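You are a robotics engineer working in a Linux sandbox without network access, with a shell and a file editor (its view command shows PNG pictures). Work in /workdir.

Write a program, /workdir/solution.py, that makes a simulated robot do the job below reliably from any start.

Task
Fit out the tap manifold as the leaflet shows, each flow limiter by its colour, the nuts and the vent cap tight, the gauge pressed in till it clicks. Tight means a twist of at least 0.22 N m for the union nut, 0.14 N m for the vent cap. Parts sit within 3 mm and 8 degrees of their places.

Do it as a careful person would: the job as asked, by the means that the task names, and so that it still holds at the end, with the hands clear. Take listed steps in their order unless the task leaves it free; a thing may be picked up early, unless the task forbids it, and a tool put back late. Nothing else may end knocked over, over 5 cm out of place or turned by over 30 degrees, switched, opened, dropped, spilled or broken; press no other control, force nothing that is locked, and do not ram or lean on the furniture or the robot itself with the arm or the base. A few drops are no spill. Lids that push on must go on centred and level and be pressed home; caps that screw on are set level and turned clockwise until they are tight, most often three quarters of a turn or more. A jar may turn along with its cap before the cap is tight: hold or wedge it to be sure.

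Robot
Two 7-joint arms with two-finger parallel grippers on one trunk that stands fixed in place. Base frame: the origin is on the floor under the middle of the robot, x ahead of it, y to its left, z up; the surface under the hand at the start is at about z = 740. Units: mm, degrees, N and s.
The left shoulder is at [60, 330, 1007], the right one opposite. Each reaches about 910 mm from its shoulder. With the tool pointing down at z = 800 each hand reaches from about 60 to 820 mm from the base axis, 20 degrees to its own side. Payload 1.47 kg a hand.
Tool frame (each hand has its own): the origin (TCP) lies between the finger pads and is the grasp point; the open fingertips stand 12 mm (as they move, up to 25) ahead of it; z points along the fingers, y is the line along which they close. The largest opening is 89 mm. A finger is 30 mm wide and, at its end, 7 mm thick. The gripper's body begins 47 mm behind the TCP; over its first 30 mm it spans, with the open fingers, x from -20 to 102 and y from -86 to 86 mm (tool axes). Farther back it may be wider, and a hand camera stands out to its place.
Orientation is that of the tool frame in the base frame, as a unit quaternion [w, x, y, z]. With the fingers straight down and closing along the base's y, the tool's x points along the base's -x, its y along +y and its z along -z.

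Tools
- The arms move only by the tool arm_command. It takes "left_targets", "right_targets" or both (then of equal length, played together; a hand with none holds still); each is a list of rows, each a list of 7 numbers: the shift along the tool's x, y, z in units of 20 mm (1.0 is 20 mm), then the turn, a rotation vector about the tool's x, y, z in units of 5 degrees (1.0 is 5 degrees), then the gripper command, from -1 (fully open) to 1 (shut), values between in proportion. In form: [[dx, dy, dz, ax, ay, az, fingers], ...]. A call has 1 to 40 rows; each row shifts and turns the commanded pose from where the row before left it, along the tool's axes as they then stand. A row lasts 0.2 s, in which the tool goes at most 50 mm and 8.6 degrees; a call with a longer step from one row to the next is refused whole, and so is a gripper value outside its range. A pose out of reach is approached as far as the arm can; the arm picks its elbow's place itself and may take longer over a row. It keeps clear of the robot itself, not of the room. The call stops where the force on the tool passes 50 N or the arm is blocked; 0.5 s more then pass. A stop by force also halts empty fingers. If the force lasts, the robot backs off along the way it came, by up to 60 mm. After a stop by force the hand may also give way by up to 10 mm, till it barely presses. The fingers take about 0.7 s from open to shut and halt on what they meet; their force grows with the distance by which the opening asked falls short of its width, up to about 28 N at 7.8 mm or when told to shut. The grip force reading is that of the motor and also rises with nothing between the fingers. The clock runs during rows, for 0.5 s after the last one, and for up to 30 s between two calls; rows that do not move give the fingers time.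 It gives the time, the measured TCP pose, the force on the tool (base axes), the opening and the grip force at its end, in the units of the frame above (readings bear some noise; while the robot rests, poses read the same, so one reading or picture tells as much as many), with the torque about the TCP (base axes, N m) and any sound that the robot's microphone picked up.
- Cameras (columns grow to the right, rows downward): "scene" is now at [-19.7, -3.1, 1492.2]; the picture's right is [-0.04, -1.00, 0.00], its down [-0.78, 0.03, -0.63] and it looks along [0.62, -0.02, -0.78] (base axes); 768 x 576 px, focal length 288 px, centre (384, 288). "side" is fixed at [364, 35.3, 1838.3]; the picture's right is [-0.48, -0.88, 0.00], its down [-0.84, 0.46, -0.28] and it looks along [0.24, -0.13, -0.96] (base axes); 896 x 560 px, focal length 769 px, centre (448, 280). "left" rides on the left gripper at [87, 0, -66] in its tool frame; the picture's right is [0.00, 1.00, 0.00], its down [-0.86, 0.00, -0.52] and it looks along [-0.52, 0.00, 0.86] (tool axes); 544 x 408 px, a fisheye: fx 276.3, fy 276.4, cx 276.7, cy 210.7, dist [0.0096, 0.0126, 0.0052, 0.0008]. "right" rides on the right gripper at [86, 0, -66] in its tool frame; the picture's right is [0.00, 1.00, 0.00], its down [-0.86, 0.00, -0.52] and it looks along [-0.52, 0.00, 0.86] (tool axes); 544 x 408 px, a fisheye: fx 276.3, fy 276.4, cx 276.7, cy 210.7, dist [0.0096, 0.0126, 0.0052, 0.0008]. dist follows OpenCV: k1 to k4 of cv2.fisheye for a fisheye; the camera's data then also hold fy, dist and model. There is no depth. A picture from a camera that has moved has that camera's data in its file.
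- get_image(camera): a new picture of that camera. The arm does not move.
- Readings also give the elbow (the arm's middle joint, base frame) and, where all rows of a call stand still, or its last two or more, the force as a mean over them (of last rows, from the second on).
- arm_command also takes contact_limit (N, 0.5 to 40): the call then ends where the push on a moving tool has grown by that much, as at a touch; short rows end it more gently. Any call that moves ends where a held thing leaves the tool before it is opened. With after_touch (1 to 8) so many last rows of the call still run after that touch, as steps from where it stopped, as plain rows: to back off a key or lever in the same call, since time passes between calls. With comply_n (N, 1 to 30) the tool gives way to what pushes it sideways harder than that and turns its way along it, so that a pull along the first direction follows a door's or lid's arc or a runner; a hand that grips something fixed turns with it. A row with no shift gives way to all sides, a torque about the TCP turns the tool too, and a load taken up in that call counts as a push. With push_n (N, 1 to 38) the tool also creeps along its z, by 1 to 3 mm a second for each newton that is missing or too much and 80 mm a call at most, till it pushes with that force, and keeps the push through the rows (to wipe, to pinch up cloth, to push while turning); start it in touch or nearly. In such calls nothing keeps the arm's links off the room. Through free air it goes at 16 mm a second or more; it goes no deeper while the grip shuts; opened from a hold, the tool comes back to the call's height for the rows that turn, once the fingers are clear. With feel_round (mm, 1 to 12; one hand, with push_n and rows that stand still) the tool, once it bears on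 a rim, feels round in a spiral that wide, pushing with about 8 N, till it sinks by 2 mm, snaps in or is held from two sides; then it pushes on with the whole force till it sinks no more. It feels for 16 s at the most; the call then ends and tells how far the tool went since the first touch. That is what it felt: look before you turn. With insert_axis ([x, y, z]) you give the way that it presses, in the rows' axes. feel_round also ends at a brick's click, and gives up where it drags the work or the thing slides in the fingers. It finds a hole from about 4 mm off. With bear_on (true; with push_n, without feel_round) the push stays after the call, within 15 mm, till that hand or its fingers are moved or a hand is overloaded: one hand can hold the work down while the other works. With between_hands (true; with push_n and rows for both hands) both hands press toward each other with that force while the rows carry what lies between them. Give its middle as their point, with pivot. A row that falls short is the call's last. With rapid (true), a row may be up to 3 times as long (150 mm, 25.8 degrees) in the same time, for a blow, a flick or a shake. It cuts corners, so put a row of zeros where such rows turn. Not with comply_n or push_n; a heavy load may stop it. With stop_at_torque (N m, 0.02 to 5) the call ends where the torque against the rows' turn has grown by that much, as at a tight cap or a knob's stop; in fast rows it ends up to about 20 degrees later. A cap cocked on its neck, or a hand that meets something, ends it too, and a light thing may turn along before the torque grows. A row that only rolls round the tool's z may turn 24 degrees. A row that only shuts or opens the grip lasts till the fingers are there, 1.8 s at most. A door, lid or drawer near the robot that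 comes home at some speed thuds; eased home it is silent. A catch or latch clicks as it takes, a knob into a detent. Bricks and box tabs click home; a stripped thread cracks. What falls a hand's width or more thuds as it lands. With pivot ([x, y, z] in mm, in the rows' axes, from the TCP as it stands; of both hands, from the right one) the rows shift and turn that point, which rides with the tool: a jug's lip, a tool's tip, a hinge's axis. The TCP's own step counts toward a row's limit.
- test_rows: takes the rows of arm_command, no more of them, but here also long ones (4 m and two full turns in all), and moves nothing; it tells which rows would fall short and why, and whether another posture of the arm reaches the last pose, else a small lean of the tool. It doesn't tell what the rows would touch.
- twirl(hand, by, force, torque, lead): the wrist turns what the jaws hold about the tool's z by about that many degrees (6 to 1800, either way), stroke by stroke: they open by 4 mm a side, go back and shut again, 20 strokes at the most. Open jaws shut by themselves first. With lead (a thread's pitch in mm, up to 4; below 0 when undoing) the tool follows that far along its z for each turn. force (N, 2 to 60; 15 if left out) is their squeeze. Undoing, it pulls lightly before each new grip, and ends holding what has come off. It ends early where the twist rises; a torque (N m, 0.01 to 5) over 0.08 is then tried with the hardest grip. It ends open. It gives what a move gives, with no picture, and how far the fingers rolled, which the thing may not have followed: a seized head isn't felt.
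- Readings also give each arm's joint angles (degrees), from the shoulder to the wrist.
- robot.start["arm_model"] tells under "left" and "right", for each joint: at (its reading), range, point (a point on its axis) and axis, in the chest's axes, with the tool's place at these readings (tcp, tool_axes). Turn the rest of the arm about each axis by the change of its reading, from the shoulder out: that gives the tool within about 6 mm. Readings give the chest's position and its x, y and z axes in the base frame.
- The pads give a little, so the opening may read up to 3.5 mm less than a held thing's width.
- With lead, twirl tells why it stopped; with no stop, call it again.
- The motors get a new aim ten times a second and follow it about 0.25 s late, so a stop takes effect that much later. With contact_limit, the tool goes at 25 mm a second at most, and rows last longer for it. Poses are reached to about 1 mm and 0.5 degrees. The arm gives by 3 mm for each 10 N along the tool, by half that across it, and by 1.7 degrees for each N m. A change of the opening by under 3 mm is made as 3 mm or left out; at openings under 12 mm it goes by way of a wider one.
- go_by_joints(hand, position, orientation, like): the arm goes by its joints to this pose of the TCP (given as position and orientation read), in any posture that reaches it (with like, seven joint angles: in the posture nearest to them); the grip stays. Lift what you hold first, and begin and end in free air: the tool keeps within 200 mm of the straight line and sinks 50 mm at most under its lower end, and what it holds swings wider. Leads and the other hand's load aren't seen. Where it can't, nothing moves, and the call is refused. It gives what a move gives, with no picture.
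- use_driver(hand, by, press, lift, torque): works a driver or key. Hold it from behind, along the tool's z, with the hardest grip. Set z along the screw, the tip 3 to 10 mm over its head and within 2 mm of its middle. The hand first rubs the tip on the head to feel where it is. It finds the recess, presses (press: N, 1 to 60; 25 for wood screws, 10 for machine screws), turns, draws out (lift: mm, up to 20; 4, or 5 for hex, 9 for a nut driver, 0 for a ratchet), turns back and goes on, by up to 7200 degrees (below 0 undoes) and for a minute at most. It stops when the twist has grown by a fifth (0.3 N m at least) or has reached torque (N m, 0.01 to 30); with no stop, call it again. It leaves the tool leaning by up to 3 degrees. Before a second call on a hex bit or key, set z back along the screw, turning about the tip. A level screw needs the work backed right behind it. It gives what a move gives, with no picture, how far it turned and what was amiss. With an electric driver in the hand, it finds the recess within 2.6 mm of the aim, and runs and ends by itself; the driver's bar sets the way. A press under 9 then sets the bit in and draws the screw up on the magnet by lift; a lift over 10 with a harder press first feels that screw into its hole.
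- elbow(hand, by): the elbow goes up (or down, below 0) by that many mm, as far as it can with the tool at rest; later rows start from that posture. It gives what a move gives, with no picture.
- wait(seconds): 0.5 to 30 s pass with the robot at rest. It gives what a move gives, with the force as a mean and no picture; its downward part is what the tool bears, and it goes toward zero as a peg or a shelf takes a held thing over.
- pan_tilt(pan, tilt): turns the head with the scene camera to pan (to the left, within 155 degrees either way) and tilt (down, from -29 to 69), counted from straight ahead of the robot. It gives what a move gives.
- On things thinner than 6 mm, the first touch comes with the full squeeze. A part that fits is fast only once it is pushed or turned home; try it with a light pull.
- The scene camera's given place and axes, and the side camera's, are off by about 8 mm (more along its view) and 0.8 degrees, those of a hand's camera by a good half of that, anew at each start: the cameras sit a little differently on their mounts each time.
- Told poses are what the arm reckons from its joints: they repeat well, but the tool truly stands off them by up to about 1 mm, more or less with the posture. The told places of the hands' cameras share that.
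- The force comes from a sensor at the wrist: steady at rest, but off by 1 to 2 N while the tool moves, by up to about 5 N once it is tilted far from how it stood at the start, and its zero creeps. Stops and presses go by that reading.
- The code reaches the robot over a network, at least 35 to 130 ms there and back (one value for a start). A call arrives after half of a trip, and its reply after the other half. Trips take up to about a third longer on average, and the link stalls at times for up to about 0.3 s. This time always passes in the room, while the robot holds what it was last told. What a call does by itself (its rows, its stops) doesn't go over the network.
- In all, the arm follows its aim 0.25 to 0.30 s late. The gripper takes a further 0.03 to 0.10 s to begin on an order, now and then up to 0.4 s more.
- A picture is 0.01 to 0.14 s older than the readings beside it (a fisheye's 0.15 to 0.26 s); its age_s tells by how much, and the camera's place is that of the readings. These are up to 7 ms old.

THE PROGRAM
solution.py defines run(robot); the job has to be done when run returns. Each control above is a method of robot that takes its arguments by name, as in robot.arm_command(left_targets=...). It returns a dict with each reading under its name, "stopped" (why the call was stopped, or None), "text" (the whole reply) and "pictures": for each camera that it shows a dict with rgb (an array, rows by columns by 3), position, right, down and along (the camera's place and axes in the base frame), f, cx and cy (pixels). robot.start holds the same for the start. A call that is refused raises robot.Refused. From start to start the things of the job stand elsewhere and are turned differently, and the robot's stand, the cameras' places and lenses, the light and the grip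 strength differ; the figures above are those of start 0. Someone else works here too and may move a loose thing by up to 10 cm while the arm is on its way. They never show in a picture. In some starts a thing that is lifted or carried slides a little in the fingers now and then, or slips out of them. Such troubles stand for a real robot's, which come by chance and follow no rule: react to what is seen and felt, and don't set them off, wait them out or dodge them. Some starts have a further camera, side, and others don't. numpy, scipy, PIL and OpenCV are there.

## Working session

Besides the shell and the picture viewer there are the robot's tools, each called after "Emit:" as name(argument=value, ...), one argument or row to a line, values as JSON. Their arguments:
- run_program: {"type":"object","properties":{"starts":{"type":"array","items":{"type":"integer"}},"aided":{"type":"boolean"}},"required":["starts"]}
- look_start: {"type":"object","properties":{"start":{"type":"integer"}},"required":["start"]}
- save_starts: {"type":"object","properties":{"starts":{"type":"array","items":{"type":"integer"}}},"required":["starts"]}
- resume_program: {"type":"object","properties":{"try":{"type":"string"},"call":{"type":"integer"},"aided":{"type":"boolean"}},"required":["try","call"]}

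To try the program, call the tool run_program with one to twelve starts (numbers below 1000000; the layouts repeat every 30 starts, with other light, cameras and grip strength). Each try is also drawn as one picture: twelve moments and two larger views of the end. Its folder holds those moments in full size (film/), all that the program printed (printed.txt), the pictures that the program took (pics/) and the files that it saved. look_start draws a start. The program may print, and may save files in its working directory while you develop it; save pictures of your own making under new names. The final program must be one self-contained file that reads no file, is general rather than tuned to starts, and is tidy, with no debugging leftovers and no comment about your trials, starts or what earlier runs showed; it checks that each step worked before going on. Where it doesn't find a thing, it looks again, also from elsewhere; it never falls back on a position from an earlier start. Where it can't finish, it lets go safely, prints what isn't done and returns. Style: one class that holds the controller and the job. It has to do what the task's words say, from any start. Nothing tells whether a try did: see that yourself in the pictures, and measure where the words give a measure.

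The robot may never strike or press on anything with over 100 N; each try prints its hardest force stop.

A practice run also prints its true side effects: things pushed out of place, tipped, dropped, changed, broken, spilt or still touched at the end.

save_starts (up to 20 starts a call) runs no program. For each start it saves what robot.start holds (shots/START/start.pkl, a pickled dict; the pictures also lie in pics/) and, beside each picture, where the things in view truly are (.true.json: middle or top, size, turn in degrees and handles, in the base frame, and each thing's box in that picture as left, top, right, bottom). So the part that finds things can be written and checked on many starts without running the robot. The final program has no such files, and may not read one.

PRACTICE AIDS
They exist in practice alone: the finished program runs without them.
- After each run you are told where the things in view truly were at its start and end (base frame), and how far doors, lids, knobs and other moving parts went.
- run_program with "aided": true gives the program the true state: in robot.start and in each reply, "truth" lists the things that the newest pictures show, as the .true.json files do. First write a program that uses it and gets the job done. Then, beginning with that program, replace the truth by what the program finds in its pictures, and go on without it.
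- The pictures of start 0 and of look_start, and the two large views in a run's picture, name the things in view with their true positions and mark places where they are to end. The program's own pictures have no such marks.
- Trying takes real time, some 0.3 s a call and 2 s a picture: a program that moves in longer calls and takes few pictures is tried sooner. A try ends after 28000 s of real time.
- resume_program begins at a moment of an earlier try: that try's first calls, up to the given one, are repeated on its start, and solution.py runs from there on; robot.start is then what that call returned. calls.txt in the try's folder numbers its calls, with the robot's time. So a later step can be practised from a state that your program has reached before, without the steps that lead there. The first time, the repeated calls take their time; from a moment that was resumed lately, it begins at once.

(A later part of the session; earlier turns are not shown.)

```bash
cd /workdir && cat src/a_head.py src/b_geometry.py src/e_arms.py
```

```text
"""Fits out the tap manifold: strainers, flow limiters, hose tails, union nuts, gauge, vent cap."""
import itertools
from types import SimpleNamespace

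import cv2
import numpy as np
from scipy import ndimage
from scipy.optimize import least_squares
from scipy.spatial.transform import Rotation

UP = np.array([0.0, 0.0, 1.0])
SIDES = {'left': 1, 'right': -1}
TABLE, TRUNK = 740.0, 200.0
FULL_OPENING = 89.0
STILL = ((0, 0, 0), (0, 0, 0))
AREA = ((250, 960), (-560, 580))
COLOURS = {'green': 2, 'orange': 1, 'blue': 1}

# Hues as (direction, spread, full strength) of the log chroma (red, blue over green) less the table's.
HUES = {
    'steel': (27, 24, 0.17), 'brass': (-55, 30, 0.3), 'red': (3, 20, 0.7),
    'green': (-143, 35, 0.38), 'orange': (-40, 22, 0.62), 'blue': (108, 28, 0.45),
}

# body: cylinders as (bottom, top, radius); marks: circles on the top as (radius, brightening outward);
# under: such circles on the foot; grasp: height of the finger's lowest corner over the foot, and how far
# the axis lies ahead of it; lies: elevations of the axis when toppled; settles: the lean it rights by itself.
KINDS = {
    'strainer': SimpleNamespace(count=4, hue='steel', body=[(0, 20, 8)], marks=[(5.2, 1), (8, -1)], under=[],
                                width=16, grasp=(9.5, 5), lies=(0,), settles=24),
    'tail': SimpleNamespace(count=4, hue='steel', body=[(0, 12, 12), (12, 40, 5.8)], marks=[(3.3, 1)], under=[],
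                            width=12, grasp=(19, 6), lies=(-14,), settles=24),
    'nut': SimpleNamespace(count=4, hue='brass', body=[(0, 25, 16.5)], marks=[(6.5, 1), (16, -1)], under=[(12.7, 1)],
                           width=33, grasp=(6, 9), lies=(0,), settles=24),
    'gauge': SimpleNamespace(count=1, hue='white', body=[(0, 15, 5), (15, 26, 8.5), (26, 42, 22)], marks=[(20, -1)],
                             under=[], width=44, grasp=(27, 8), lies=(0, 33), settles=0),
    'cap': SimpleNamespace(count=1, hue='red', body=[(0, 18, 13)], marks=[(13, -1)], under=[(8.3, 1)],
                           width=26.5, grasp=(5, 8), lies=(0,), settles=24),
    **{colour: SimpleNamespace(count=count, hue=colour, body=[(0, 16, 8)], marks=[(3.6, -1), (5.2, 1)],
                               under=[(3.6, -1), (5.2, 1)], width=16, grasp=(7, 4), lies=(0,), settles=24)
       for colour, count in COLOURS.items()},
}
TOPPLED_HUES = {'strainer': 'white', 'tail': 'white', 'gauge': 'grey and brass'}

# Each kind at its socket, as heights over the socket's top: where its foot first has to find its way,
# how far it is then led in, and where it comes to rest. guide: the circles to aim at, and their height.
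FITS = {
    'strainer': SimpleNamespace(entry=0, led=-5, rest=-24, guide=([(8.85, 1)], 0)),
    'tail': SimpleNamespace(entry=12, led=5, rest=3, guide=([(3.6, -1), (5.2, 1)], 12)),
    'nut': SimpleNamespace(entry=43, led=12, rest=-6.5, guide=([(3.3, 1)], 43)),
    'gauge': SimpleNamespace(entry=0, led=-4, rest=-14.5, guide=([(6.0, 1)], 0)),
    'cap': SimpleNamespace(entry=4, led=4, rest=-6, guide=None),
    **{colour: SimpleNamespace(entry=0, led=-3, rest=-4, guide=([(8.85, 1)], 0)) for colour in COLOURS},
}
TIGHT = {'nut': 0.22, 'cap': 0.14}
TURNING_TILTS = (-22, -13, -4, 10, 25, 40, 52, 64)
PINCHING_TILTS = (-13, -4, 5, 10, 15, 20, 25, 32, 40)
LOOKING_ATTITUDES = [*itertools.product(range(-160, 161, 20), (0, 15)), *itertools.product((-20, 0, 20), (30, 45, 60))]
ENTRY_OFFSETS = ((0, 0, 0), (-0.8, 0, 0), (0, 0.8, 0), (0.8, 0, 0), (0, -0.8, 0))
LEAST_NOVELTY = (0.18, 0.12, 0.08, 0.05)
TWIST_MARGIN = 0.13
SPARE_MOVES = 30
APPROACH = 45.0
PUSH, WORK_SPOT = 55.0, (490, 0, 0)
THREAD_PITCH, THREAD_TURNS = 2.0, 3

# The manifold's sockets from the gauge's end on, with their heights over the table.
SOCKET_NAMES = ('the gauge port', 'tap 1', 'tap 2', 'tap 3', 'tap 4', 'the vent')
SOCKET_PITCH = 66.0
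SOCKET_HEIGHTS = (66.5, 75, 75, 75, 75, 64)
PORT_BORE, GAUGE_BORE, PLATE_HEIGHT = 8.85, 6.0, 7.0
LEAFLET_WIDTH, LEAFLET_LENGTH, LEAFLET_LEAN = 420.0, 303.0, 30.0
# Step 3 on the leaflet, from its foot's middle: the key's swatches and the limiters drawn over the four taps.
LEAFLET_KEY = {'blue': (135, 265), 'orange': (162, 265), 'green': (189, 265)}
LEAFLET_TAPS = ((105.5, 243), (123.5, 240.5), (142, 238), (160.5, 235.5))


class Setback(Exception):
    """A step did not work out."""


class Job:
    """The controller of both arms, the hand cameras' vision, and the job itself."""

    def __init__(self, robot):
        self.robot = robot
        self.reading = robot.start
        self.aim = {hand: self.pose(hand) for hand in SIDES}
        self.opening = dict.fromkeys(SIDES, FULL_OPENING)
        self.mounts = {hand: np.zeros(7) for hand in SIDES}
        self.drift = {hand: np.array([-0.6, 0, 0]) for hand in SIDES}
        self.lens_places = {hand: [] for hand in SIDES}
        self.parked = set()
        self.sounds = ''
        self.surveys = 0
        self.sockets = self.leaflet = self.colours = self.held = self.placed = None
        self.own_sockets = {}
        self.fitted = [[] for _ in SOCKET_HEIGHTS]
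        self.parts = []
        self.scenery = np.empty((0, 3))
        self.first_views, self.first_places, self.phantoms, self.misses = [], [], [], []
        self.unrest, self.random = 0, np.random.default_rng(0)

    # ---------------------------------------------------------------- geometry

    @staticmethod
    def heading(yaw):
        return np.array([np.cos(np.radians(yaw)), np.sin(np.radians(yaw)), 0.0])

    @classmethod
    def direction(cls, azimuth, elevation):
        return cls.heading(azimuth) * np.cos(np.radians(elevation)) + UP * np.sin(np.radians(elevation))

    @staticmethod
    def azimuth(vector):
        return np.degrees(np.arctan2(vector[1], vector[0]))

    @staticmethod
    def about_vertical(angle):
        return Rotation.from_euler('z', angle, degrees=True).as_matrix()

    @classmethod
    def attitude(cls, yaw, tilt):
        """Tool axes with the fingers leaning out along yaw by tilt, and the camera on the far side."""
        c, s = np.cos(np.radians(tilt)), np.sin(np.radians(tilt))
        return cls.about_vertical(yaw) @ np.array([[c, 0, s], [0, -1, 0], [s, 0, -c]])

    @staticmethod
    def frame(axis):
        """Axes whose z is this axis, with a level y."""
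        side = np.cross(UP, axis) + [0, 1e-9, 0]
        side /= np.linalg.norm(side)
        return np.stack([np.cross(side, axis), side, axis], 1)

    @staticmethod
    def height(kind):
        return KINDS[kind].body[-1][1]

    @staticmethod
    def widest(kind):
        return max(KINDS[kind].body, key=lambda cylinder: cylinder[2])

    @staticmethod
    def foot_height(kind, axis):
        """How high a part's foot is over its lowest point when its axis points that way."""
        return max(radius * np.hypot(*axis[:2]) - end * axis[2] for *ends, radius in KINDS[kind].body for end in ends)

    def resting(self, kind, place, axis):
        """The foot of a part that rests on the table, or on the manifold's plate, with its middle over the place."""
        floor = TABLE + PLATE_HEIGHT * self.on_manifold(place, 42)
        return np.append((place - axis * self.height(kind) / 2)[:2], floor + self.foot_height(kind, axis))

    @classmethod
    def middle(cls, part):
        return part.foot + part.axis * cls.height(part.kind) / 2

    @staticmethod
    def fingertip(opening):
        """How far the fingertips stand ahead of the TCP: they swing on 55 mm links."""
        return np.sqrt(55 ** 2 - (opening / 2 - 9) ** 2) - 30

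    @classmethod
    def gripper_boxes(cls, opening):
        """Fingers, palm, camera, wrist and its motor as boxes (low corner, high corner) in the tool frame."""
        tip, half = cls.fingertip(opening), opening / 2
        finger = [(half, half + 7.5, 12, 0), (half, half + 14, 45, 12),
                  (half - 8, half + 30, 58, 45), (half - 8, half + 50, 100, 58)]
        boxes = [[(-15, low, tip - back), (15, high, tip - front)]
                 for inner, outer, back, front in finger for low, high in ((inner, outer), (-outer, -inner))]
        boxes += [[(-24, -55, -155), (30, 55, -47)], [(30, -22, -100), (112, 22, -56)],
                  [(-44, -44, -260), (44, 44, -150)], [(-112, -60, -290), (0, 60, -212)]]
        return np.array(boxes, float)

    @staticmethod
    def circle(radius, count=16):
        angles = np.linspace(0, 2 * np.pi, count, endpoint=False)
        return radius * np.stack([np.cos(angles), np.sin(angles), np.zeros(count)], -1)

    @staticmethod
    def grid(centre, half, step):
        """A level square of points round the centre; rows run along x, columns along y."""
        offsets = np.arange(-round(half / step), round(half / step) + 1) * step
        x, y = np.meshgrid(offsets, offsets, indexing='ij')
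        return np.asarray(centre, float) + np.stack([x, y, 0 * x], -1)

    @staticmethod
    def area_grid(height, step):
        x, y = np.meshgrid(np.arange(*AREA[0], step), np.arange(*AREA[1], step), indexing='ij')
        return np.stack([x, y, np.full(x.shape, height)], -1).astype(float)

    @staticmethod
    def apart(a, b):
        """The level distance between points."""
        return np.linalg.norm((np.asarray(a) - np.asarray(b))[..., :2], axis=-1)

    # ---------------------------------------------------------------- the arms

    def pose(self, hand):
        w, x, y, z = self.reading[hand + '_orientation']
        return np.array(self.reading[hand + '_position'], float), Rotation.from_quat([x, y, z, w]).as_matrix()

    def force(self, hand):
        return np.array(self.reading[hand + '_contact_force'], float)

    def bearing(self, hand, point):
        """The direction from the hand's shoulder to the point."""
        shoulder = np.add(self.robot.start['arm_model'][hand]['point'][0], self.robot.start['chest position'])
        return self.azimuth(point - shoulder)

    def posture(self, hand, position, attitude):
        """Joint angles for this pose with the elbow up and little twist in the arm; None where out of reach."""
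        model = self.robot.start['arm_model'][hand]
        position = position - np.array(self.robot.start['chest position'])
        anchors, axes = np.array(model['point']), np.array(model['axis'])
        joints = np.array([-SIDES[hand] * self.bearing(hand, position), 15, 0, 115, 0, 30, 0])
        twists = 5.0 * np.eye(7)[[2, 4]]
        for _ in range(40):
            turn, shift, points, directions = np.eye(3), np.zeros(3), [], []
            for anchor, axis, angle in zip(anchors, axes, np.radians(joints - model['at'])):
                points.append(turn @ anchor + shift)
                directions.append(turn @ axis)
                step = cv2.Rodrigues(axis * angle)[0]
                turn, shift = turn @ step, shift + turn @ (anchor - step @ anchor)
            tcp = turn @ model['tcp'] + shift
            miss = np.append(position - tcp, 200 * cv2.Rodrigues(attitude @ model['tool_axes'] @ turn.T)[0])
            jacobian = np.vstack([np.cross(directions, tcp - points).T, 200 * np.transpose(directions), twists])
            change = np.degrees(np.linalg.solve(jacobian.T @ jacobian + 4 * np.eye(7),
                                                jacobian.T @ np.append(miss, -twists @ np.radians(joints))))
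            joints += change / max(1, abs(change).max() / 20)
            if abs(change).max() < 0.3:
                break
        low, high = np.transpose(model['range'])
        easy = (joints > low + 8).all() and (joints < high - 8).all() and joints[3] > 48
        return joints if easy and np.linalg.norm(miss) < 2 else None

    def note(self, reading):
        self.reading = reading
        self.sounds += ' '.join(line for line in reading['text'].splitlines() if line.startswith('heard'))

    def play(self, hand, steps, **options):
        """Plays steps (shift in mm, turn in degrees, in tool axes); tells whether they ran to their end."""
        self.parked.discard(hand)
        grip = 1 - 2 * self.opening[hand] / FULL_OPENING
        rows = [np.hstack([np.divide(shift, 20), np.divide(turn, 5), grip]).tolist() for shift, turn in steps]
        for first in range(0, len(rows), 40):
            try:
                self.note(self.robot.arm_command(**{hand + '_targets': rows[first:first + 40]}, **options))
            except self.robot.Refused as refusal:
                self.aim[hand] = self.pose(hand)
                raise Setback(f'a move was refused: {refusal}') from refusal
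            lost = self.held is not None and not self.holding()
            if lost or self.reading['stopped']:
                self.aim[hand] = self.pose(hand)
                if lost:
                    raise Setback(f'the {self.held.kind} slipped in the fingers')
                return False
        return True

    def move(self, hand, position, attitude=None, step=None, **options):
        """Goes straight to a pose, more slowly with a part in the hand; tells whether the tool got there."""
        step = step or (45 if self.held is None else 22)
        start, axes = self.aim[hand]
        attitude = axes if attitude is None else attitude
        turn = Rotation.from_matrix(axes.T @ attitude).as_rotvec(degrees=True)
        count = int(np.ceil(max(np.linalg.norm(position - start) / step, np.linalg.norm(turn) / 8, 1)))
        steps = [((position - start) / count @ axes @ cv2.Rodrigues(np.radians(turn) * row / count)[0], turn / count)
                 for row in range(count)]
        if not self.play(hand, steps, **options):
            return 'left the tool' in self.reading['stopped'] and self.move(hand, position, attitude, step, **options)
        distance, (reached, turned) = np.linalg.norm(position - start), self.pose(hand)
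        arrived = np.linalg.norm(reached - position) < 4 + 0.01 * distance + 0.4 * np.linalg.norm(self.force(hand))
        if not arrived and np.linalg.norm(self.force(hand)) > 12:
            self.play(hand, [((reached - position) @ attitude / count, (0, 0, 0))] * count)
        trust = min(1.0, distance / 150 + np.linalg.norm(turn) / 30) if arrived else 1.0
        self.aim[hand] = position + trust * (reached - position), turned if trust > 0.5 else attitude
        return arrived

    def nudge(self, hand, shift):
        """Shifts the aim by one row, however far the tool follows: what it does not follow becomes a push."""
        position, attitude = self.aim[hand]
        if self.play(hand, [(shift @ attitude, (0, 0, 0))]):
            self.aim[hand] = position + shift, attitude

    def rise(self, hand, by, **options):
        return self.move(hand, self.aim[hand][0] + by * UP, **options)

    def swing(self, hand, centre, angle, rise=0.0, step=7.0, **options):
        """Turns the tool about the vertical through the centre; tells whether it ran to the end."""
        position, attitude = self.aim[hand]
        pivot = np.append(centre[:2], position[2])
        count = int(np.ceil(abs(angle) / step))
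        vertical = UP @ attitude
        if not self.play(hand, [(vertical * rise / count, vertical * angle / count)] * count,
                         pivot=[float(value) for value in (pivot - position) @ attitude], **options):
            return False
        turn = self.about_vertical(angle)
        self.aim[hand] = pivot + turn @ (position - pivot) + rise * UP, turn @ attitude
        return True

    def fingers(self, hand, opening):
        if opening != self.opening[hand]:
            self.opening[hand] = opening
            self.play(hand, [STILL])

    def rest(self):
        self.note(self.robot.wait(seconds=0.5))

    def see(self, hand):
        """A view of the hand's camera, with the tool's pose by the camera's place, which is the steadier reading."""
        self.rest()
        view = self.make_view(hand, self.robot.get_image(camera=hand)['pictures'][hand])
        position, attitude = self.pose(hand)
        self.lens_places[hand].append((view.told[0] - position) @ attitude)
        view.tool = self.aim[hand] = view.told[0] - attitude @ np.mean(self.lens_places[hand], 0), attitude
        return view

    def parking(self, hand):
        position = np.array([400.0, 470.0 * SIDES[hand], TABLE + 260])
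        return position, self.attitude(self.bearing(hand, position), 10)

    def twisted(self, hand, limit):
        """Whether the arm has strayed from its easy posture by more than the limit."""
        easy = self.posture(hand, *self.pose(hand))
        return easy is None or abs(easy - self.reading[hand + '_joint angles']).max() > limit

    def unwind(self, hand):
        """Goes by the joints to the parking place, in the easy posture."""
        position, attitude = self.parking(hand)
        x, y, z, w = map(float, Rotation.from_matrix(attitude).as_quat())
        for _ in range(3):
            try:
                self.note(self.robot.go_by_joints(hand=hand, position=position.tolist(), orientation=[w, x, y, z],
                                                  like=self.posture(hand, position, attitude).tolist()))
                break
            except self.robot.Refused:
                self.rise(hand, 70)
        self.aim[hand] = self.pose(hand)

    def park(self, hand):
        if hand not in self.parked:
            self.travel(hand, *self.parking(hand))
            if self.twisted(hand, 15):
                self.unwind(hand)
            self.parked.add(hand)

    def use(self, hand):
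        """Clears the way for this hand, and brings its arm back to the easy posture if it has strayed."""
        for other in SIDES:
            if other != hand or (self.held is None and self.twisted(hand, 30)):
                self.park(other)
```

```bash
cd /workdir && cat src/f_planning.py src/h_handling.py
```

```text
    # ---------------------------------------------------------------- keeping clear

    def skin(self, body, foot, axes=np.eye(3)):
        """Points on the surface of a turned body."""
        rings = [self.circle(radius, int(radius * 1.3) + 4) + height * UP
                 for bottom, top, radius in body for height in np.linspace(bottom, top, int((top - bottom) / 7) + 2)]
        return foot + np.vstack(rings) @ axes.T

    def outside(self, part):
        return self.skin(KINDS[part.kind].body, part.foot, self.frame(part.axis))

    def seat(self, kind, socket):
        """Where the foot of this kind comes to rest at the socket."""
        return self.sockets[socket] + FITS[kind].rest * UP

    def obstacles(self, but=None):
        """Points on all that the hands must not meet; but names a part or a socket to leave out."""
        clouds = [self.scenery]
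        if self.leaflet is not None:
            across, up = np.meshgrid(np.linspace(-0.5, 0.5, 43) * LEAFLET_WIDTH, np.linspace(0, LEAFLET_LENGTH, 31))
            sheet = self.on_leaflet(self.leaflet, across.ravel(), up.ravel())
            clouds += [sheet, sheet * [1, 1, 0] + (TABLE + 4) * UP]
        if self.sockets is not None:
            middle = np.append(self.sockets.mean(0)[:2], TABLE)
            for half_length, half_width, heights in ((208, 46, [PLATE_HEIGHT]), (196, 18, [12, 20, 28, 36, 43])):
                along, across, height = np.meshgrid(np.linspace(-half_length, half_length, 70),
                                                    np.linspace(-half_width, half_width, half_width // 4), heights)
                clouds.append(middle + np.stack([along, across, height], -1).reshape(-1, 3)
                              @ np.vstack([self.manifold_axes(), UP]))
            for socket, top in enumerate(self.sockets):
                if socket != but:
                    clouds.append(self.skin([(-32, -15, 15.5), (-15, 0, 12.5)], top))
                    clouds += [self.skin(KINDS[kind].body, self.seat(kind, socket)) for kind in self.fitted[socket]]
            placed = self.placed
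            if placed is not None and self.held is None and placed.socket != but:
                clouds.append(self.skin(KINDS[placed.kind].body, self.seat(placed.kind, placed.socket) + 4 * UP))
        clouds += [self.outside(part) for part in self.parts if part is not but]
        return np.vstack(clouds)

    def clearance(self, cloud, position, attitude, opening, laden=False):
        """The least distance from the hand, and from what it holds if laden, to the cloud; 30 at the most."""
        boxes = self.gripper_boxes(opening)
        heights = position[2] - TABLE + (boxes * (UP @ attitude)).min(1).sum(1)
        over_table = min(heights[:4].min() + 7, heights[4:].min() - 6)
        if laden and self.held is not None:
            load = self.outside(self.held)
            boxes = np.vstack([boxes, [[load.min(0), load.max(0)]]])
        near = (cloud - position) @ attitude
        near = near[((near > boxes.min((0, 1)) - 30) & (near < boxes.max((0, 1)) + 30)).all(1)]
        beyond = abs(near[:, None] - boxes.mean(1)) - (boxes[:, 1] - boxes[:, 0]) / 2
        distances = np.linalg.norm(np.maximum(beyond, 0), axis=-1) + np.minimum(beyond.max(-1), 0)
        return distances.min(initial=min(30, over_table))

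    def stopover(self, hand, *poses):
        """A pose between two that lets the wrist roll the right way round, fingers down; None if not needed."""
        bearings = np.array([self.bearing(hand, position) for position, _ in poses])
        rolls = ([self.azimuth(attitude[:, 1]) for _, attitude in poses] - bearings + 270) % 360 - 180
        tilts = np.degrees(np.arcsin([attitude[2, 0] for _, attitude in poses]))
        if np.ptp(rolls) > 60 and np.ptp(tilts) > 30 and tilts.max() > 35:
            roll = rolls[tilts.argmax()]
        elif np.ptp(bearings + rolls) > 140:
            roll = rolls.mean()
        else:
            return None
        position = np.clip((poses[0][0] + poses[1][0]) / 2, (400, -500, TABLE + 130), (600, 500, np.inf))
        return position, self.attitude(self.bearing(hand, position) + roll, 5)

    def travel(self, hand, position, attitude):
        """Goes up, across at the lowest level that is clear, and down to the pose."""
        while stopover := self.stopover(hand, self.aim[hand], (position, attitude)):
            self.travel(hand, *stopover)
        cloud, opening = self.obstacles(), self.reading[hand + '_opening']
        start, axes = self.aim[hand]
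        turn = Rotation.from_matrix(axes.T @ attitude).as_rotvec()

        def clear(path):
            for leg, (begin, end) in enumerate(zip(path, path[1:])):
                count = int(max(np.linalg.norm(end - begin) / 20, np.linalg.norm(turn) / 0.15)) + 2
                for share in np.linspace(0, 1, count):
                    turned = axes @ cv2.Rodrigues(turn * (1 if leg else share))[0]
                    if self.clearance(cloud, begin + share * (end - begin), turned, opening, laden=True) < 9:
                        return False
            return True

        def go(point, turned, slack):
            if not self.move(hand, point, turned) and (
                    self.reading['stopped'] or np.linalg.norm(self.pose(hand)[0] - point) > slack):
                raise Setback(f'the {hand} hand did not get through')

        detour = (min(start[0], position[0], 600), (start[1] + position[1]) / 2)
        levels = np.arange(min(start[2], position[2], TABLE + 200), TABLE + 215, 12)
        paths = [np.array([(*start[:2], max(start[2], level)), *[(*corner, level) for corner in corners],
                           (*position[:2], max(position[2], level))]) for corners in ([], [detour]) for level in levels]
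        path = next(filter(clear, paths), paths[-1])
        if path[0, 2] > start[2] + 1:
            go(path[0], axes, 15)
        for corner in path[1:]:
            go(corner, attitude, 25)
        if path[-1, 2] > position[2] + 1 or np.linalg.norm(self.aim[hand][0] - position) > 8:
            go(position, attitude, 0)

    def grasp_pose(self, kind, foot, yaw, tilt):
        """The tool's pose that holds an upright part with its foot there."""
        height, ahead = KINDS[kind].grasp
        ahead = np.clip(2.5 / np.tan(np.radians(max(tilt, 1))), ahead, 13)
        attitude = self.attitude(yaw, tilt)
        corner = attitude @ [-15, 0, self.fingertip(KINDS[kind].width)]
        return foot + height * UP - ahead * self.heading(yaw) - corner, attitude

    def awkwardness(self, hand, cloud, position, attitude, opening, way=UP):
        """What a pose costs for its twist of the arm and its lack of room; infinite where it cannot be used.

        The room counts also on the way in: from above, and for the last stretch against the direction given."""
        room = self.clearance(cloud, position, attitude, opening)
        wrist = position - 250 * attitude[:, 2]
        joints = self.posture(hand, position, attitude) if room > 1 and wrist[0] > TRUNK else None
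        if joints is None or self.posture(hand, np.append(position[:2], TABLE + 160), attitude) is None:
            return np.inf
        for height in range(9, 120, 9):
            if room > 1:
                place = position + way * min(height, APPROACH) + UP * max(height - APPROACH, 0)
                room = min(room, self.clearance(cloud[cloud[:, 2] > place[2] - 60], place, attitude, opening))
        return np.inf if room <= 1 else ((max(0, 9 - room) / 3) ** 2 + (np.hypot(joints[2], joints[4]) / 45) ** 2
                                         + (max(0, 65 - joints[3]) / 15) ** 2 + self.unrest * self.random.random())

    def best_yaw(self, hand, kind, foot, tilt, cloud):
        """The cheapest way to hold the part there at this tilt, as (cost, yaw)."""
        best = (np.inf, None)
        for off in sorted(range(-84, 85, 12), key=abs):
            if (off / 50) ** 2 < best[0]:
                yaw = self.bearing(hand, foot) + off
                pose = self.grasp_pose(kind, foot, yaw, tilt)
                cost = (off / 50) ** 2 + self.awkwardness(hand, cloud, *pose, KINDS[kind].width + 12)
                best = min(best, (cost, yaw), key=lambda choice: choice[0])
        return best

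    def plan_carry(self, part, socket=None):
        """The hand, the tilt and the yaws to take an upright part, and to bring it to the socket if one is given."""
        source, target = self.obstacles(but=part), self.obstacles(but=socket)
        best = SimpleNamespace(cost=np.inf)
        for hand, tilt in itertools.product(SIDES, (15, 5, 25, 32, 39, 46)):
            cost, goal_yaw = ((tilt - 15) / 15) ** 2, None
            if cost < best.cost and socket is not None:
                goal = self.sockets[socket] + FITS[part.kind].led * UP
                there, goal_yaw = self.best_yaw(hand, part.kind, goal, tilt, target)
                cost += there
            if cost < best.cost:
                here, yaw = self.best_yaw(hand, part.kind, part.foot, tilt, source)
                if cost + here < best.cost:
                    best = SimpleNamespace(cost=cost + here, hand=hand, tilt=tilt, yaw=yaw, goal_yaw=goal_yaw)
        return best

    def free_spots(self, cloud):
        """Bare places on the table before the manifold, the roomiest first."""
        spots = self.grid((470, 0, TABLE), 270, 30).reshape(-1, 3)
        spots = spots[abs(spots[:, 0] - 470) < 100]
        cloud = cloud[cloud[:, 0] < 700]
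        room = np.array([self.apart(cloud, spot).min(initial=75) for spot in spots])
        return spots[np.argsort(0.02 * self.apart(spots, WORK_SPOT) - room)][:max(8, (room > 40).sum())]

    def plan_landing(self, hand, hold, cloud):
        """The cheapest spot and yaw to set down a part that is held so, as (cost, spot, yaw)."""
        best = (np.inf, None, None)
        for (rank, spot), off in itertools.product(enumerate(self.free_spots(cloud)), (0, 15, -15)):
            cost = rank / 25 + abs(off) / 30
            if cost < best[0]:
                yaw = self.bearing(hand, spot) + off
                attitude = self.attitude(yaw, hold.tilt)
                position = self.resting(hold.kind, spot, attitude @ hold.axis) - attitude @ hold.foot
                cost += self.awkwardness(hand, cloud, position, attitude, hold.width + 10)
                best = min(best, (cost, spot, yaw), key=lambda choice: choice[0])
        return best

    def camera_pose(self, hand, place, yaw, tilt):
        """The tool's pose that puts its camera at this place."""
        start = self.robot.start
        w, x, y, z = start[hand + '_orientation']
        offset = Rotation.from_quat([x, y, z, w]).inv().apply(
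            np.subtract(start['pictures'][hand]['position'], start[hand + '_position']))
        attitude = self.attitude(yaw, tilt)
        return place - attitude @ offset, attitude

    def look_at(self, hand, point, yaw, tilt, height=135):
        """A close view of the point from as nearly above as the hand gets; None if it gets nowhere near."""
        cloud, opening = self.obstacles(), self.reading[hand + '_opening']
        for ahead, extra in itertools.product((0, 25, -25, 50, -50), range(0, 151, 15)):
            back = (height + extra) * np.tan(np.radians(max(0, tilt - 27))) - ahead
            pose = self.camera_pose(hand, point + (height + extra) * UP - back * self.heading(yaw), yaw, tilt)
            if self.clearance(cloud, *pose, opening, laden=True) > 12 and self.posture(hand, *pose) is not None:
                self.travel(hand, *pose)
                return self.see(hand)
        return None

    # ---------------------------------------------------------------- handling a part

    def match_top(self, view, kind, foot, slack):
        """Fits the circles on an upright part's top; gives the score and the foot."""
        spec = KINDS[kind]
        top = self.height(kind) * UP
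        score, centre = self.match_circles(view, foot + top, spec.marks, slack,
                                           self.hue(view, 'red') if kind == 'cap' else None)
        return score, centre - top

    def confirm(self, part, plan):
        """Looks closely at a part and notes where it stands; tells whether it is there."""
        top = part.foot + self.height(part.kind) * UP
        for height in (135, 170):
            view = self.look_at(plan.hand, top, plan.yaw, min(plan.tilt, 27), height)
            outline = view and self.match_part(view, part.kind, part.foot, slack=12)
            if outline and outline[0] > 0.35:
                score, foot = self.match_top(view, part.kind, outline[1], 3)
                if score > 0.35:
                    part.foot = foot
                    return True
        return False

    def holding(self):
        held = self.held
        return abs(self.reading[held.hand + '_opening'] - held.width) < 2.5

    def held_foot(self):
        position, attitude = self.pose(self.held.hand)
        return position + attitude @ self.held.foot

    def grip(self, hand, part, position, attitude, width, tilt, way=UP, slack=0):
        """Comes down on the part with open fingers and closes them on it.

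        The tilt is the one to set it down with; slack is how much less than the width it may prove to be."""
        opening = self.opening[hand]
        self.travel(hand, position + APPROACH * way, attitude)
        self.forget(part)
        if self.move(hand, position, step=8, contact_limit=5) or self.pose(hand)[0][2] < position[2] + 4:
            self.fingers(hand, 0)
        found = self.reading[hand + '_opening']
        if not -2.5 - slack <= found - width <= 2.5:
            self.misses.append((self.middle(part), attitude[:, 1]))
            if found < 2:
                self.phantoms.append(self.middle(part))
            self.fingers(hand, opening)
            self.move(hand, position + APPROACH * way, step=8, contact_limit=8)
            raise Setback(f'the fingers did not get hold of the {part.kind}')
        position, attitude = self.see(hand).tool
        foot, axis = (part.foot - position) @ attitude, part.axis @ attitude
        foot[1] = -axis[1] * self.height(part.kind) / 2
        self.held = SimpleNamespace(hand=hand, kind=part.kind, foot=foot, axis=axis, tilt=tilt,
                                    width=found if slack else width)

    def lift_off(self, part, way=UP):
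        """Lifts the part that was just gripped, gently at first; lets go again if it proves to be fast."""
        held, position = self.held, self.aim[self.held.hand][0]
        lifted = self.move(held.hand, position + 10 * way, step=2, contact_limit=10)
        if not lifted:
            self.held = None
            self.fingers(held.hand, held.width + 10)
        self.move(held.hand, position + APPROACH * way, step=8)
        if not lifted:
            self.phantoms.append(self.middle(part))
            raise Setback(f'what looked like a loose {part.kind} does not lift')

    def pick(self, part, plan):
        hand, width = plan.hand, KINDS[part.kind].width
        self.use(hand)
        self.fingers(hand, width + 12)
        if not self.confirm(part, plan):
            self.examine(part)
            raise Setback(f'the {part.kind} is not as it was')
        self.grip(hand, part, *self.grasp_pose(part.kind, part.foot, plan.yaw, plan.tilt), width, plan.tilt)

    def release(self):
        """Opens the fingers and lifts them clear of the part."""
        held, self.held = self.held, None
        self.fingers(held.hand, held.width + 10)
        self.rise(held.hand, self.height(held.kind) + 5, step=15)

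    def carry_pose(self, foot, yaw):
        attitude = self.attitude(yaw, self.held.tilt)
        return foot - attitude @ self.held.foot, attitude

    def lead(self, foot, step=1.2, limit=3.0):
        """Leads the held part's foot gently to a place; tells whether it got there without bearing on anything."""
        hand = self.held.hand
        before = self.force(hand)
        arrived = self.move(hand, foot - self.aim[hand][1] @ self.held.foot, step=step, contact_limit=limit)
        return arrived and (self.force(hand) - before)[2] < 2

    def set_down(self):
        """Puts the held part on a free spot of the table, and looks how it has come to rest."""
        held = self.held
        _, spot, yaw = self.plan_landing(held.hand, held, self.obstacles())
        if spot is None:
            held.tilt = min(held.tilt, 45) - 10
            raise Setback(f'there is no room to set the {held.kind} down')
        axis = self.attitude(yaw, held.tilt) @ held.axis
        foot = self.resting(held.kind, spot, axis)
        self.travel(held.hand, *self.carry_pose(foot + 15 * UP, yaw))
        self.lead(foot - 2 * UP, step=1.5)
        self.release()
        self.examine(SimpleNamespace(kind=held.kind, foot=foot, axis=axis))

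    def let_go(self):
        """Lowers the held part where it is till it bears on something, and opens the fingers."""
        if self.held is not None:
            self.lead(np.append(self.held_foot()[:2], TABLE - 2), step=3)
            self.release()

    def relay(self, part):
        """Moves an upright part to where there is room and both hands reach it."""
        plan = self.plan_carry(part)
        if plan.cost == np.inf:
            return self.turn_over(part)
        self.pick(part, plan)
        self.set_down()

    def withdraw(self):
        """Lifts the hands straight out of the work, after opening the fingers unless they still carry a part."""
        self.rest()
        if self.held is not None:
            self.held.width = self.reading[self.held.hand + '_opening']
            if self.held.width < 4:
                self.held = None
        for hand in sorted(set(SIDES) - self.parked):
            if self.held is None:
                self.fingers(hand, min(self.reading[hand + '_opening'] + 14, FULL_OPENING))
            if self.held is None and self.aim[hand][0][2] > TABLE + 190:
                self.unwind(hand)
            else:
                self.rise(hand, 60, step=10, contact_limit=8)
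                if self.held is not None and self.reading['stopped']:
                    self.release()

    def get_clear(self, setback):
        """Tells of a setback and withdraws, also from one that comes while withdrawing."""
        for _ in range(4):
            print('Setback:', setback)
            try:
                return self.withdraw()
            except Setback as again:
                setback = again

    def aim_at(self, socket, plan):
        """Looks at the socket past the held part; gives the point to lead the part to, at the socket's top."""
        fit, below = FITS[self.held.kind], self.fitted[socket]
        top = self.own_sockets[plan.hand][socket]
        marks, height = fit.guide or (None, 0)
        view = self.look_at(plan.hand, top + height * UP, plan.goal_yaw, plan.tilt)
        if view is None:
            raise Setback('the socket cannot be looked at')
        if marks is None:
            return top
        score, centre = self.match_circles(view, top + height * UP, marks, 3.5)
        if score < 0.35:
            if len(below) > 1:
                self.note_placed(below.pop(), socket, plan)
            raise Setback(f'the place for the {self.held.kind} does not look right')
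        return centre - height * UP

    def enter(self, target, yaw):
        """Leads the held part into or onto its place, feeling round where it bears on a rim; gives that place."""
        hand, fit, turn = self.held.hand, FITS[self.held.kind], self.about_vertical(yaw)
        target = target + turn @ self.drift[hand]
        self.travel(hand, *self.carry_pose(target + (fit.entry + 14) * UP, yaw))
        for offset in ENTRY_OFFSETS:
            aim = target + turn @ offset
            self.move(hand, self.carry_pose(aim + (fit.entry + 3) * UP, yaw)[0], step=8, contact_limit=4)
            if not self.lead(aim + fit.led * UP) and self.held_foot()[2] > target[2] + fit.led + 1:
                self.play(hand, [STILL] * 2, push_n=5, feel_round=4, insert_axis=(-UP @ self.aim[hand][1]).tolist())
                self.aim[hand] = self.pose(hand)
                aim = self.held_foot()
            foot = self.held_foot()
            if foot[2] < target[2] + fit.led + 2:
                self.drift[hand] += np.clip(0.4 * (aim - target) @ turn, -0.5, 0.5) * [1, 1, 0]
                return np.append(foot[:2], target[2])
            self.rise(hand, max(target[2] + fit.entry + 3 - foot[2], 3), step=3)
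        raise Setback(f'the {self.held.kind} did not go in')
```

```bash
cd /workdir && cat src/g_survey.py src/j_fastening.py src/k_job.py; cat off.py; nproc
```

```text
    # ---------------------------------------------------------------- getting to know the place

    def overview(self):
        """Views of the whole work area from above, from other places each time."""
        shift = (0, -35, 20)[self.surveys % 3]
        self.surveys += 1
        views = []
        for hand, side in SIDES.items():
            self.use(hand)
            self.fingers(hand, 20)
            for lane, y in enumerate((400, 240, 80)):
                for x, tilt in ((290, 0), (420, 10), (570, 20), (725, 30))[::(-1) ** lane]:
                    position = np.array([x - abs(shift) * (x > 300), side * (y + shift), TABLE + 180])
                    self.travel(hand, position, self.attitude(self.bearing(hand, position), tilt))
                    views.append(self.see(hand))
        return views

    def missing(self):
        """The kinds of which a part is neither fitted nor known on the table."""
        known = [part.kind for part in self.parts] + sum(self.fitted, [])
        return [kind for kind, spec in KINDS.items() if known.count(kind) < spec.count]

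    def wanted(self, part):
        """Whether this can be a missing part: neither the manifold nor a known part is in its place."""
        middle = self.middle(part)
        return part.kind in self.missing() and not self.on_manifold(middle, 20) and all(
            self.apart(middle, self.middle(other)) > self.widest(other.kind)[2] + 4 for other in self.parts)

    def forget(self, part):
        self.parts = [other for other in self.parts if other is not part]

    def note_scenery(self, views):
        """Notes what else stands on the table; the first views with all parts known are kept to compare with."""
        self.scenery = self.find_scenery(views, self.parts)
        if not self.first_views and not self.missing():
            self.first_views, self.first_places = views, [self.middle(part) for part in self.parts]

    def search(self, least):
        """Looks over the table for the parts that are missing, and closely at what has at least this novelty."""
        views = self.overview()
        self.scenery = self.find_scenery(views, self.parts)
        for kind in self.missing():
            for part in itertools.islice(filter(self.wanted, self.find_strays(views, kind, least)), 5):
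                self.examine(part)
        self.note_scenery(views)

    def get_bearings(self):
        """Finds the manifold and the leaflet, calibrates both hand cameras on the ports, and finds the parts."""
        views = self.overview()
        self.sockets = self.find_manifold(views)
        self.leaflet = None if self.sockets is None else self.find_leaflet(views)
        if self.leaflet is None:
            raise Setback('the manifold and its leaflet were not found')
        for hand in ('right', 'left'):
            self.use(hand)
            ports = sorted(self.sockets[1:5], key=lambda port: -SIDES[hand] * port[1])
            for port, off, tilt, height in ((0, -40, 15, 135), (1, 0, 32, 135), (0, 40, 15, 135),
                                            (0, 0, 5, 200), (2, 0, 28, 200)):
                view = self.look_at(hand, ports[port], self.bearing(hand, ports[port]) + off, tilt, height)
                views += [view] if view else []
            self.calibrate(hand, views)
        self.sockets = np.mean(list(self.own_sockets.values()), 0)
        leaflet = self.find_leaflet(views)
        self.leaflet = self.leaflet if leaflet is None else leaflet
        for part in self.find_parts(views, KINDS):
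            if part.score > 0.4 and self.wanted(part) and not self.on_manifold(part.foot, 46):
                self.parts.append(part)
        self.note_scenery(views)

    def read_leaflet(self):
        """Notes the limiters' colours for the four taps, from step 3 of the leaflet."""
        panel = self.on_leaflet(self.leaflet, 140, 250)
        orders = set(itertools.permutations([colour for colour, count in COLOURS.items() for _ in range(count)]))
        tints = np.zeros((4, len(COLOURS)))
        for distance, hand in itertools.product((210, 170), sorted(SIDES, key=lambda hand: -SIDES[hand] * panel[1])):
            yaw = self.bearing(hand, panel)
            pose = self.camera_pose(hand, panel + distance * (0.67 * UP - 0.74 * self.heading(yaw)), yaw, 58)
            if self.posture(hand, *pose) is not None and self.clearance(self.obstacles(), *pose, 20) > 25:
                self.use(hand)
                self.travel(hand, *pose)
                tints += self.leaflet_tints(self.see(hand))
                self.park(hand)
            ranked = sorted((sum(tap[list(COLOURS).index(colour)] for tap, colour in zip(tints, order)), order)
                            for order in orders)
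            if ranked[-1][0] - ranked[-2][0] > 0.15:
                self.colours = ranked[-1][1]
                return
        raise Setback('the leaflet could not be read')

    # ---------------------------------------------------------------- fastening

    def plan_strokes(self, kind, socket):
        """The hand, tilt, first yaw and length of the strokes that screw a part on at the socket."""
        cloud, foot = self.obstacles(but=socket), self.seat(kind, socket)
        best = SimpleNamespace(cost=np.inf)
        for hand, tilt in itertools.product(SIDES, (5, 15, 25, 35)):
            yaws = self.bearing(hand, foot) + np.arange(72, -73, -18)
            costs = [self.awkwardness(hand, cloud, *self.grasp_pose(kind, foot, yaw, tilt), KINDS[kind].width + 10)
                     for yaw in yaws]
            for span in (6, 4, 2):
                for first in range(len(yaws) - span):
                    cost = max(costs[first:first + span + 1]) + 12 / span + tilt / 20 + abs(first + span / 2 - 4) / 4
                    if cost < best.cost:
                        best = SimpleNamespace(cost=cost, hand=hand, tilt=tilt, yaw=yaws[first], stroke=18 * span)
        if best.cost == np.inf:
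            raise Setback(f'no hand can turn the {kind}')
        return best

    def twist(self, hand, centre):
        """The torque on the tool about the vertical through the centre."""
        lever = (self.pose(hand)[0] - centre) / 1000
        return self.reading[hand + '_wrist_torque'][2] + np.cross(lever, self.force(hand))[2]

    def tighten(self, hand, centre, zero, need):
        """Turns on in small steps till the twist, counted from the zero, is safely over the need; tells if it is."""
        for _ in range(14):
            self.swing(hand, centre, -2.5)
            if self.twist(hand, centre) - zero > need + TWIST_MARGIN:
                return True
        return False

    def start_thread(self, place):
        """Sets the held nut or cap on its thread, gives it a first turn and lets go."""
        foot = place + (FITS[self.held.kind].rest + THREAD_TURNS * THREAD_PITCH) * UP
        if self.held_foot()[2] > foot[2] + 3:
            self.lead(foot + 3 * UP, limit=4)
        self.lead(foot - 1.0 * UP, limit=6)
        self.swing(self.held.hand, foot, -30, rise=-0.3)
        self.placed.turned = 30
        self.release()

    def screw_tight(self, kind, socket):
        """Turns the nut or cap down its thread, stroke by stroke, till it is tight."""
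        plan = self.plan_strokes(kind, socket)
        hand, opening = plan.hand, KINDS[kind].width + 10
        foot = self.own_sockets[hand][socket] + (FITS[kind].rest + THREAD_TURNS * THREAD_PITCH) * UP
        self.use(hand)
        self.fingers(hand, opening)
        position, attitude = self.grasp_pose(kind, foot, plan.yaw, plan.tilt)
        self.travel(hand, position + 50 * UP, attitude)
        if not self.move(hand, position, step=10, contact_limit=6) and self.pose(hand)[0][2] > position[2] + 4:
            raise Setback(f'the fingers met something at the {kind}')
        placed, tight = self.placed, False
        while not tight and placed.turned < 360 * (THREAD_TURNS + 1 + placed.tries):
            start = position - min(placed.turned / 360, THREAD_TURNS) * THREAD_PITCH * UP
            self.move(hand, start, attitude)
            if np.linalg.norm(self.aim[hand][0] - start) > 1:
                self.move(hand, start, attitude)
            zero = self.twist(hand, foot)
            self.fingers(hand, 0)
            if abs(self.reading[hand + '_opening'] - KINDS[kind].width) > 3:
                raise Setback(f'the {kind} is not on its thread')
            if not self.swing(hand, foot, -plan.stroke, rise=-0.3 - plan.stroke / 360 * THREAD_PITCH, step=6,
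                              stop_at_torque=TIGHT[kind]):
                tight = self.tighten(hand, foot, zero, TIGHT[kind])
            twist = self.twist(hand, foot)
            placed.turned -= Rotation.from_matrix(self.pose(hand)[1] @ attitude.T).as_rotvec(degrees=True)[2]
            self.fingers(hand, opening)
            tight = tight and twist - self.twist(hand, foot) > TIGHT[kind] + TWIST_MARGIN / 2
        self.rise(hand, 50, step=15)
        if not tight or placed.turned < 360 * (THREAD_TURNS - 1):
            raise Setback(f'the {kind} did not run down its thread and get tight')

    def press_home(self, place):
        """Presses the held gauge straight down till it clicks; if no click is heard, tries it with a light pull."""
        hand, lowest = self.held.hand, place[2] + FITS['gauge'].rest - 10
        before, self.sounds = self.force(hand), ''
        for _ in range(40):
            push, heard = self.force(hand) - before, 'snap' in self.sounds or 'click' in self.sounds
            if heard or push[2] > 36 or self.held_foot()[2] < lowest:
                break
            self.nudge(hand, 0.12 * push * [1, 1, 0] - 1.5 * UP)
        self.nudge(hand, self.pose(hand)[0] - self.aim[hand][0])
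        if not heard and self.rise(hand, 8, step=1, contact_limit=4):
            raise Setback('the gauge did not click')
        self.placed.clicked = True
        self.release()

    # ---------------------------------------------------------------- the job

    def sits(self, kind, socket, plan):
        """Looks, if need be twice, whether a part of this kind sits at the socket."""
        spec, (_, shoulder, radius) = KINDS[kind], self.widest(kind)
        foot = self.own_sockets[plan.hand][socket] + (FITS[kind].rest + 4 * (kind in TIGHT)) * UP
        top = foot + self.height(kind) * UP
        self.use(plan.hand)
        for yaw, height in ((plan.goal_yaw, 135), (self.bearing(plan.hand, foot), 160)):
            if view := self.look_at(plan.hand, top, yaw, min(plan.tilt, 27), height):
                hue = self.hue(view, spec.hue)
                score, _ = self.match_circles(view, top, spec.marks, 2.25, hue if kind in TIGHT else None)
                tint, = self.sample(view, [foot + shoulder * UP + self.circle(0.74 * radius)], hue)
                if score > 0.33 and tint.mean() > (0 if kind == 'strainer' else 0.7):
                    return True
        return False

    def note_placed(self, kind, socket, plan):
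        """Notes a part at its socket that has yet to be checked and made fast."""
        self.placed = SimpleNamespace(kind=kind, socket=socket, plan=plan, tries=0, turned=0, clicked=False)

    def install(self, part, socket):
        """Brings an upright part to its socket and lets go of it there, or first to a better place on the table."""
        kind, plan = part.kind, self.plan_carry(part, socket)
        if plan.cost > 12 + 2 * self.unrest and not (plan.cost < np.inf and self.roomy(part)):
            return self.relay(part)
        self.pick(part, plan)
        target = self.aim_at(socket, plan)
        self.note_placed(kind, socket, plan)
        place = self.enter(target, plan.goal_yaw)
        if kind in TIGHT:
            self.start_thread(place)
        elif kind == 'gauge':
            self.press_home(place)
        else:
            self.release()

    def regrip(self, kind, socket, plan, height, slack=0):
        """Takes hold of a part at its socket, with its foot this high over the socket's top; gives the part."""
        part = SimpleNamespace(kind=kind, foot=self.own_sockets[plan.hand][socket] + height * UP, axis=UP)
        self.use(plan.hand)
        self.fingers(plan.hand, KINDS[kind].width + 12 + slack / 2)
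        self.grip(plan.hand, part, *self.grasp_pose(kind, part.foot, plan.goal_yaw, plan.tilt),
                  KINDS[kind].width + slack, plan.tilt, slack=slack)
        return part

    def secure(self):
        """Checks the part that was last brought to a socket, makes it fast, and counts it as fitted.

        If it does not sit there and is not known elsewhere, it may be stuck askew: the fingers feel for it."""
        kind, socket, plan = self.placed.kind, self.placed.socket, self.placed.plan
        self.placed.tries += 1
        if self.placed.tries > 3 or not self.sits(kind, socket, plan):
            self.placed = None
            if kind in self.missing():
                self.lift_off(self.regrip(kind, socket, plan, FITS[kind].led, slack=12))
            raise Setback(f'the {kind} did not sit at its place')
        if kind in TIGHT:
            self.screw_tight(kind, socket)
        elif kind == 'gauge' and not self.placed.clicked:
            self.regrip(kind, socket, plan, FITS[kind].rest + 3)
            self.press_home(self.own_sockets[plan.hand][socket])
        self.fitted[socket].append(kind)
        self.placed, self.unrest = None, 0

    def roomy(self, part):
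        """Whether the part stands about as well as a relay would put it."""
        return self.apart(self.free_spots(self.obstacles(but=part))[:30], part.foot).min() < 25

    def next_pair(self, wanted):
        """A part and its socket: paired from left to right, toppled parts first, then the farthest."""
        pairs = []
        for kind in sorted(set(wanted.values())):
            sockets = sorted((socket for socket in wanted if wanted[socket] == kind), key=lambda i: self.sockets[i, 1])
            parts = sorted((part for part in self.parts if part.kind == kind), key=lambda part: part.foot[1])
            pairs += zip(parts, sockets)
        return max(pairs, key=lambda pair: (pair[0].axis[2] < 0.9, pair[0].foot[0]), default=(None, None))

    def steps(self):
        """What is left of each of the leaflet's steps, as the kind that it puts at each socket."""
        taps = range(1, 5)
        steps = [dict.fromkeys(taps, 'strainer'), dict(zip(taps, self.colours or ['limiter'] * 4)),
                 dict.fromkeys(taps, 'tail'), dict.fromkeys(taps, 'nut'), {0: 'gauge'}, {5: 'cap'}]
        steps = [{socket: kind for socket, kind in step.items() if kind not in self.fitted[socket]} for step in steps]
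        return list(filter(None, steps))

    def fit_out(self):
        """Works through the steps in their order; after a setback it finds and rights what went astray."""
        searches = most_fitted = idle = 0
        while self.steps() and idle < SPARE_MOVES:
            part, socket = self.next_pair(self.steps()[0])
            searches = searches if self.missing() and self.placed is None else 0
            try:
                if self.held is not None:
                    self.set_down()
                elif self.placed is not None:
                    self.secure()
                elif self.missing() and searches < (1 if part else len(LEAST_NOVELTY)):
                    searches += 1
                    self.search(LEAST_NOVELTY[searches - 1])
                elif part is None:
                    return
                elif part.axis[2] < 0.9:
                    self.turn_over(part)
                else:
                    self.install(part, socket)
            except Setback as setback:
                self.unrest = min(self.unrest + 1, 4)
                self.get_clear(setback)
            idle += 1
            if sum(map(len, self.fitted)) > most_fitted:
                most_fitted, idle = sum(map(len, self.fitted)), 0

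    def attempt(self, action, *arguments):
        """Tries an action up to three times; tells whether it worked."""
        for _ in range(3):
            try:
                action(*arguments)
                return True
            except Setback as setback:
                self.get_clear(setback)
        return False

    def finish(self):
        """Puts down what is still held, takes the hands clear, and tells what is not done."""
        if not self.attempt(lambda: self.held is None or self.set_down()):
            self.attempt(self.let_go)
        for hand in SIDES:
            self.attempt(self.park, hand)
        undone = [f'{kind} at {SOCKET_NAMES[socket]}' for step in self.steps() for socket, kind in step.items()]
        print('Not done: ' + ', '.join(undone) if undone else 'The manifold is fitted out.')

    def run(self):
        for hand in SIDES:
            self.attempt(self.unwind, hand)
        self.parked = set(SIDES)
        if self.attempt(self.get_bearings) and self.attempt(self.read_leaflet):
            self.fit_out()
        self.finish()


def run(robot):
    Job(robot).run()
from ds import *
import time
ns={}
exec(''.join(open(f).read() for f in sorted(glob.glob('src/[a-y]_*.py'))),ns)
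globals().update({k:v for k,v in ns.items() if not k.startswith('__')})
class Off(Job):
    def __init__(s):
        s.mounts={'left':np.zeros(7),'right':np.zeros(7)}
    def pose(s,h):
        q=s.reading[h+'_orientation']
        return np.array(s.reading[h+'_position']),Rot.from_quat([*q[1:],q[0]]).as_matrix()
    def views(s,D):
        out=[]
        for d in D:
            s.reading=d['last']; h=min(('left','right'),key=lambda h:np.linalg.norm(np.subtract(d['last'][h+'_position'],d['pic']['position'])))
            out.append(s.make_view(h,d['pic']))
        return out
def kind(t):
    n=t['name'].split()[0]; return {'mesh':'strainer','hose':'tail','union':'nut','vent':'cap','pressure':'gauge'}.get(n,n)
2
```

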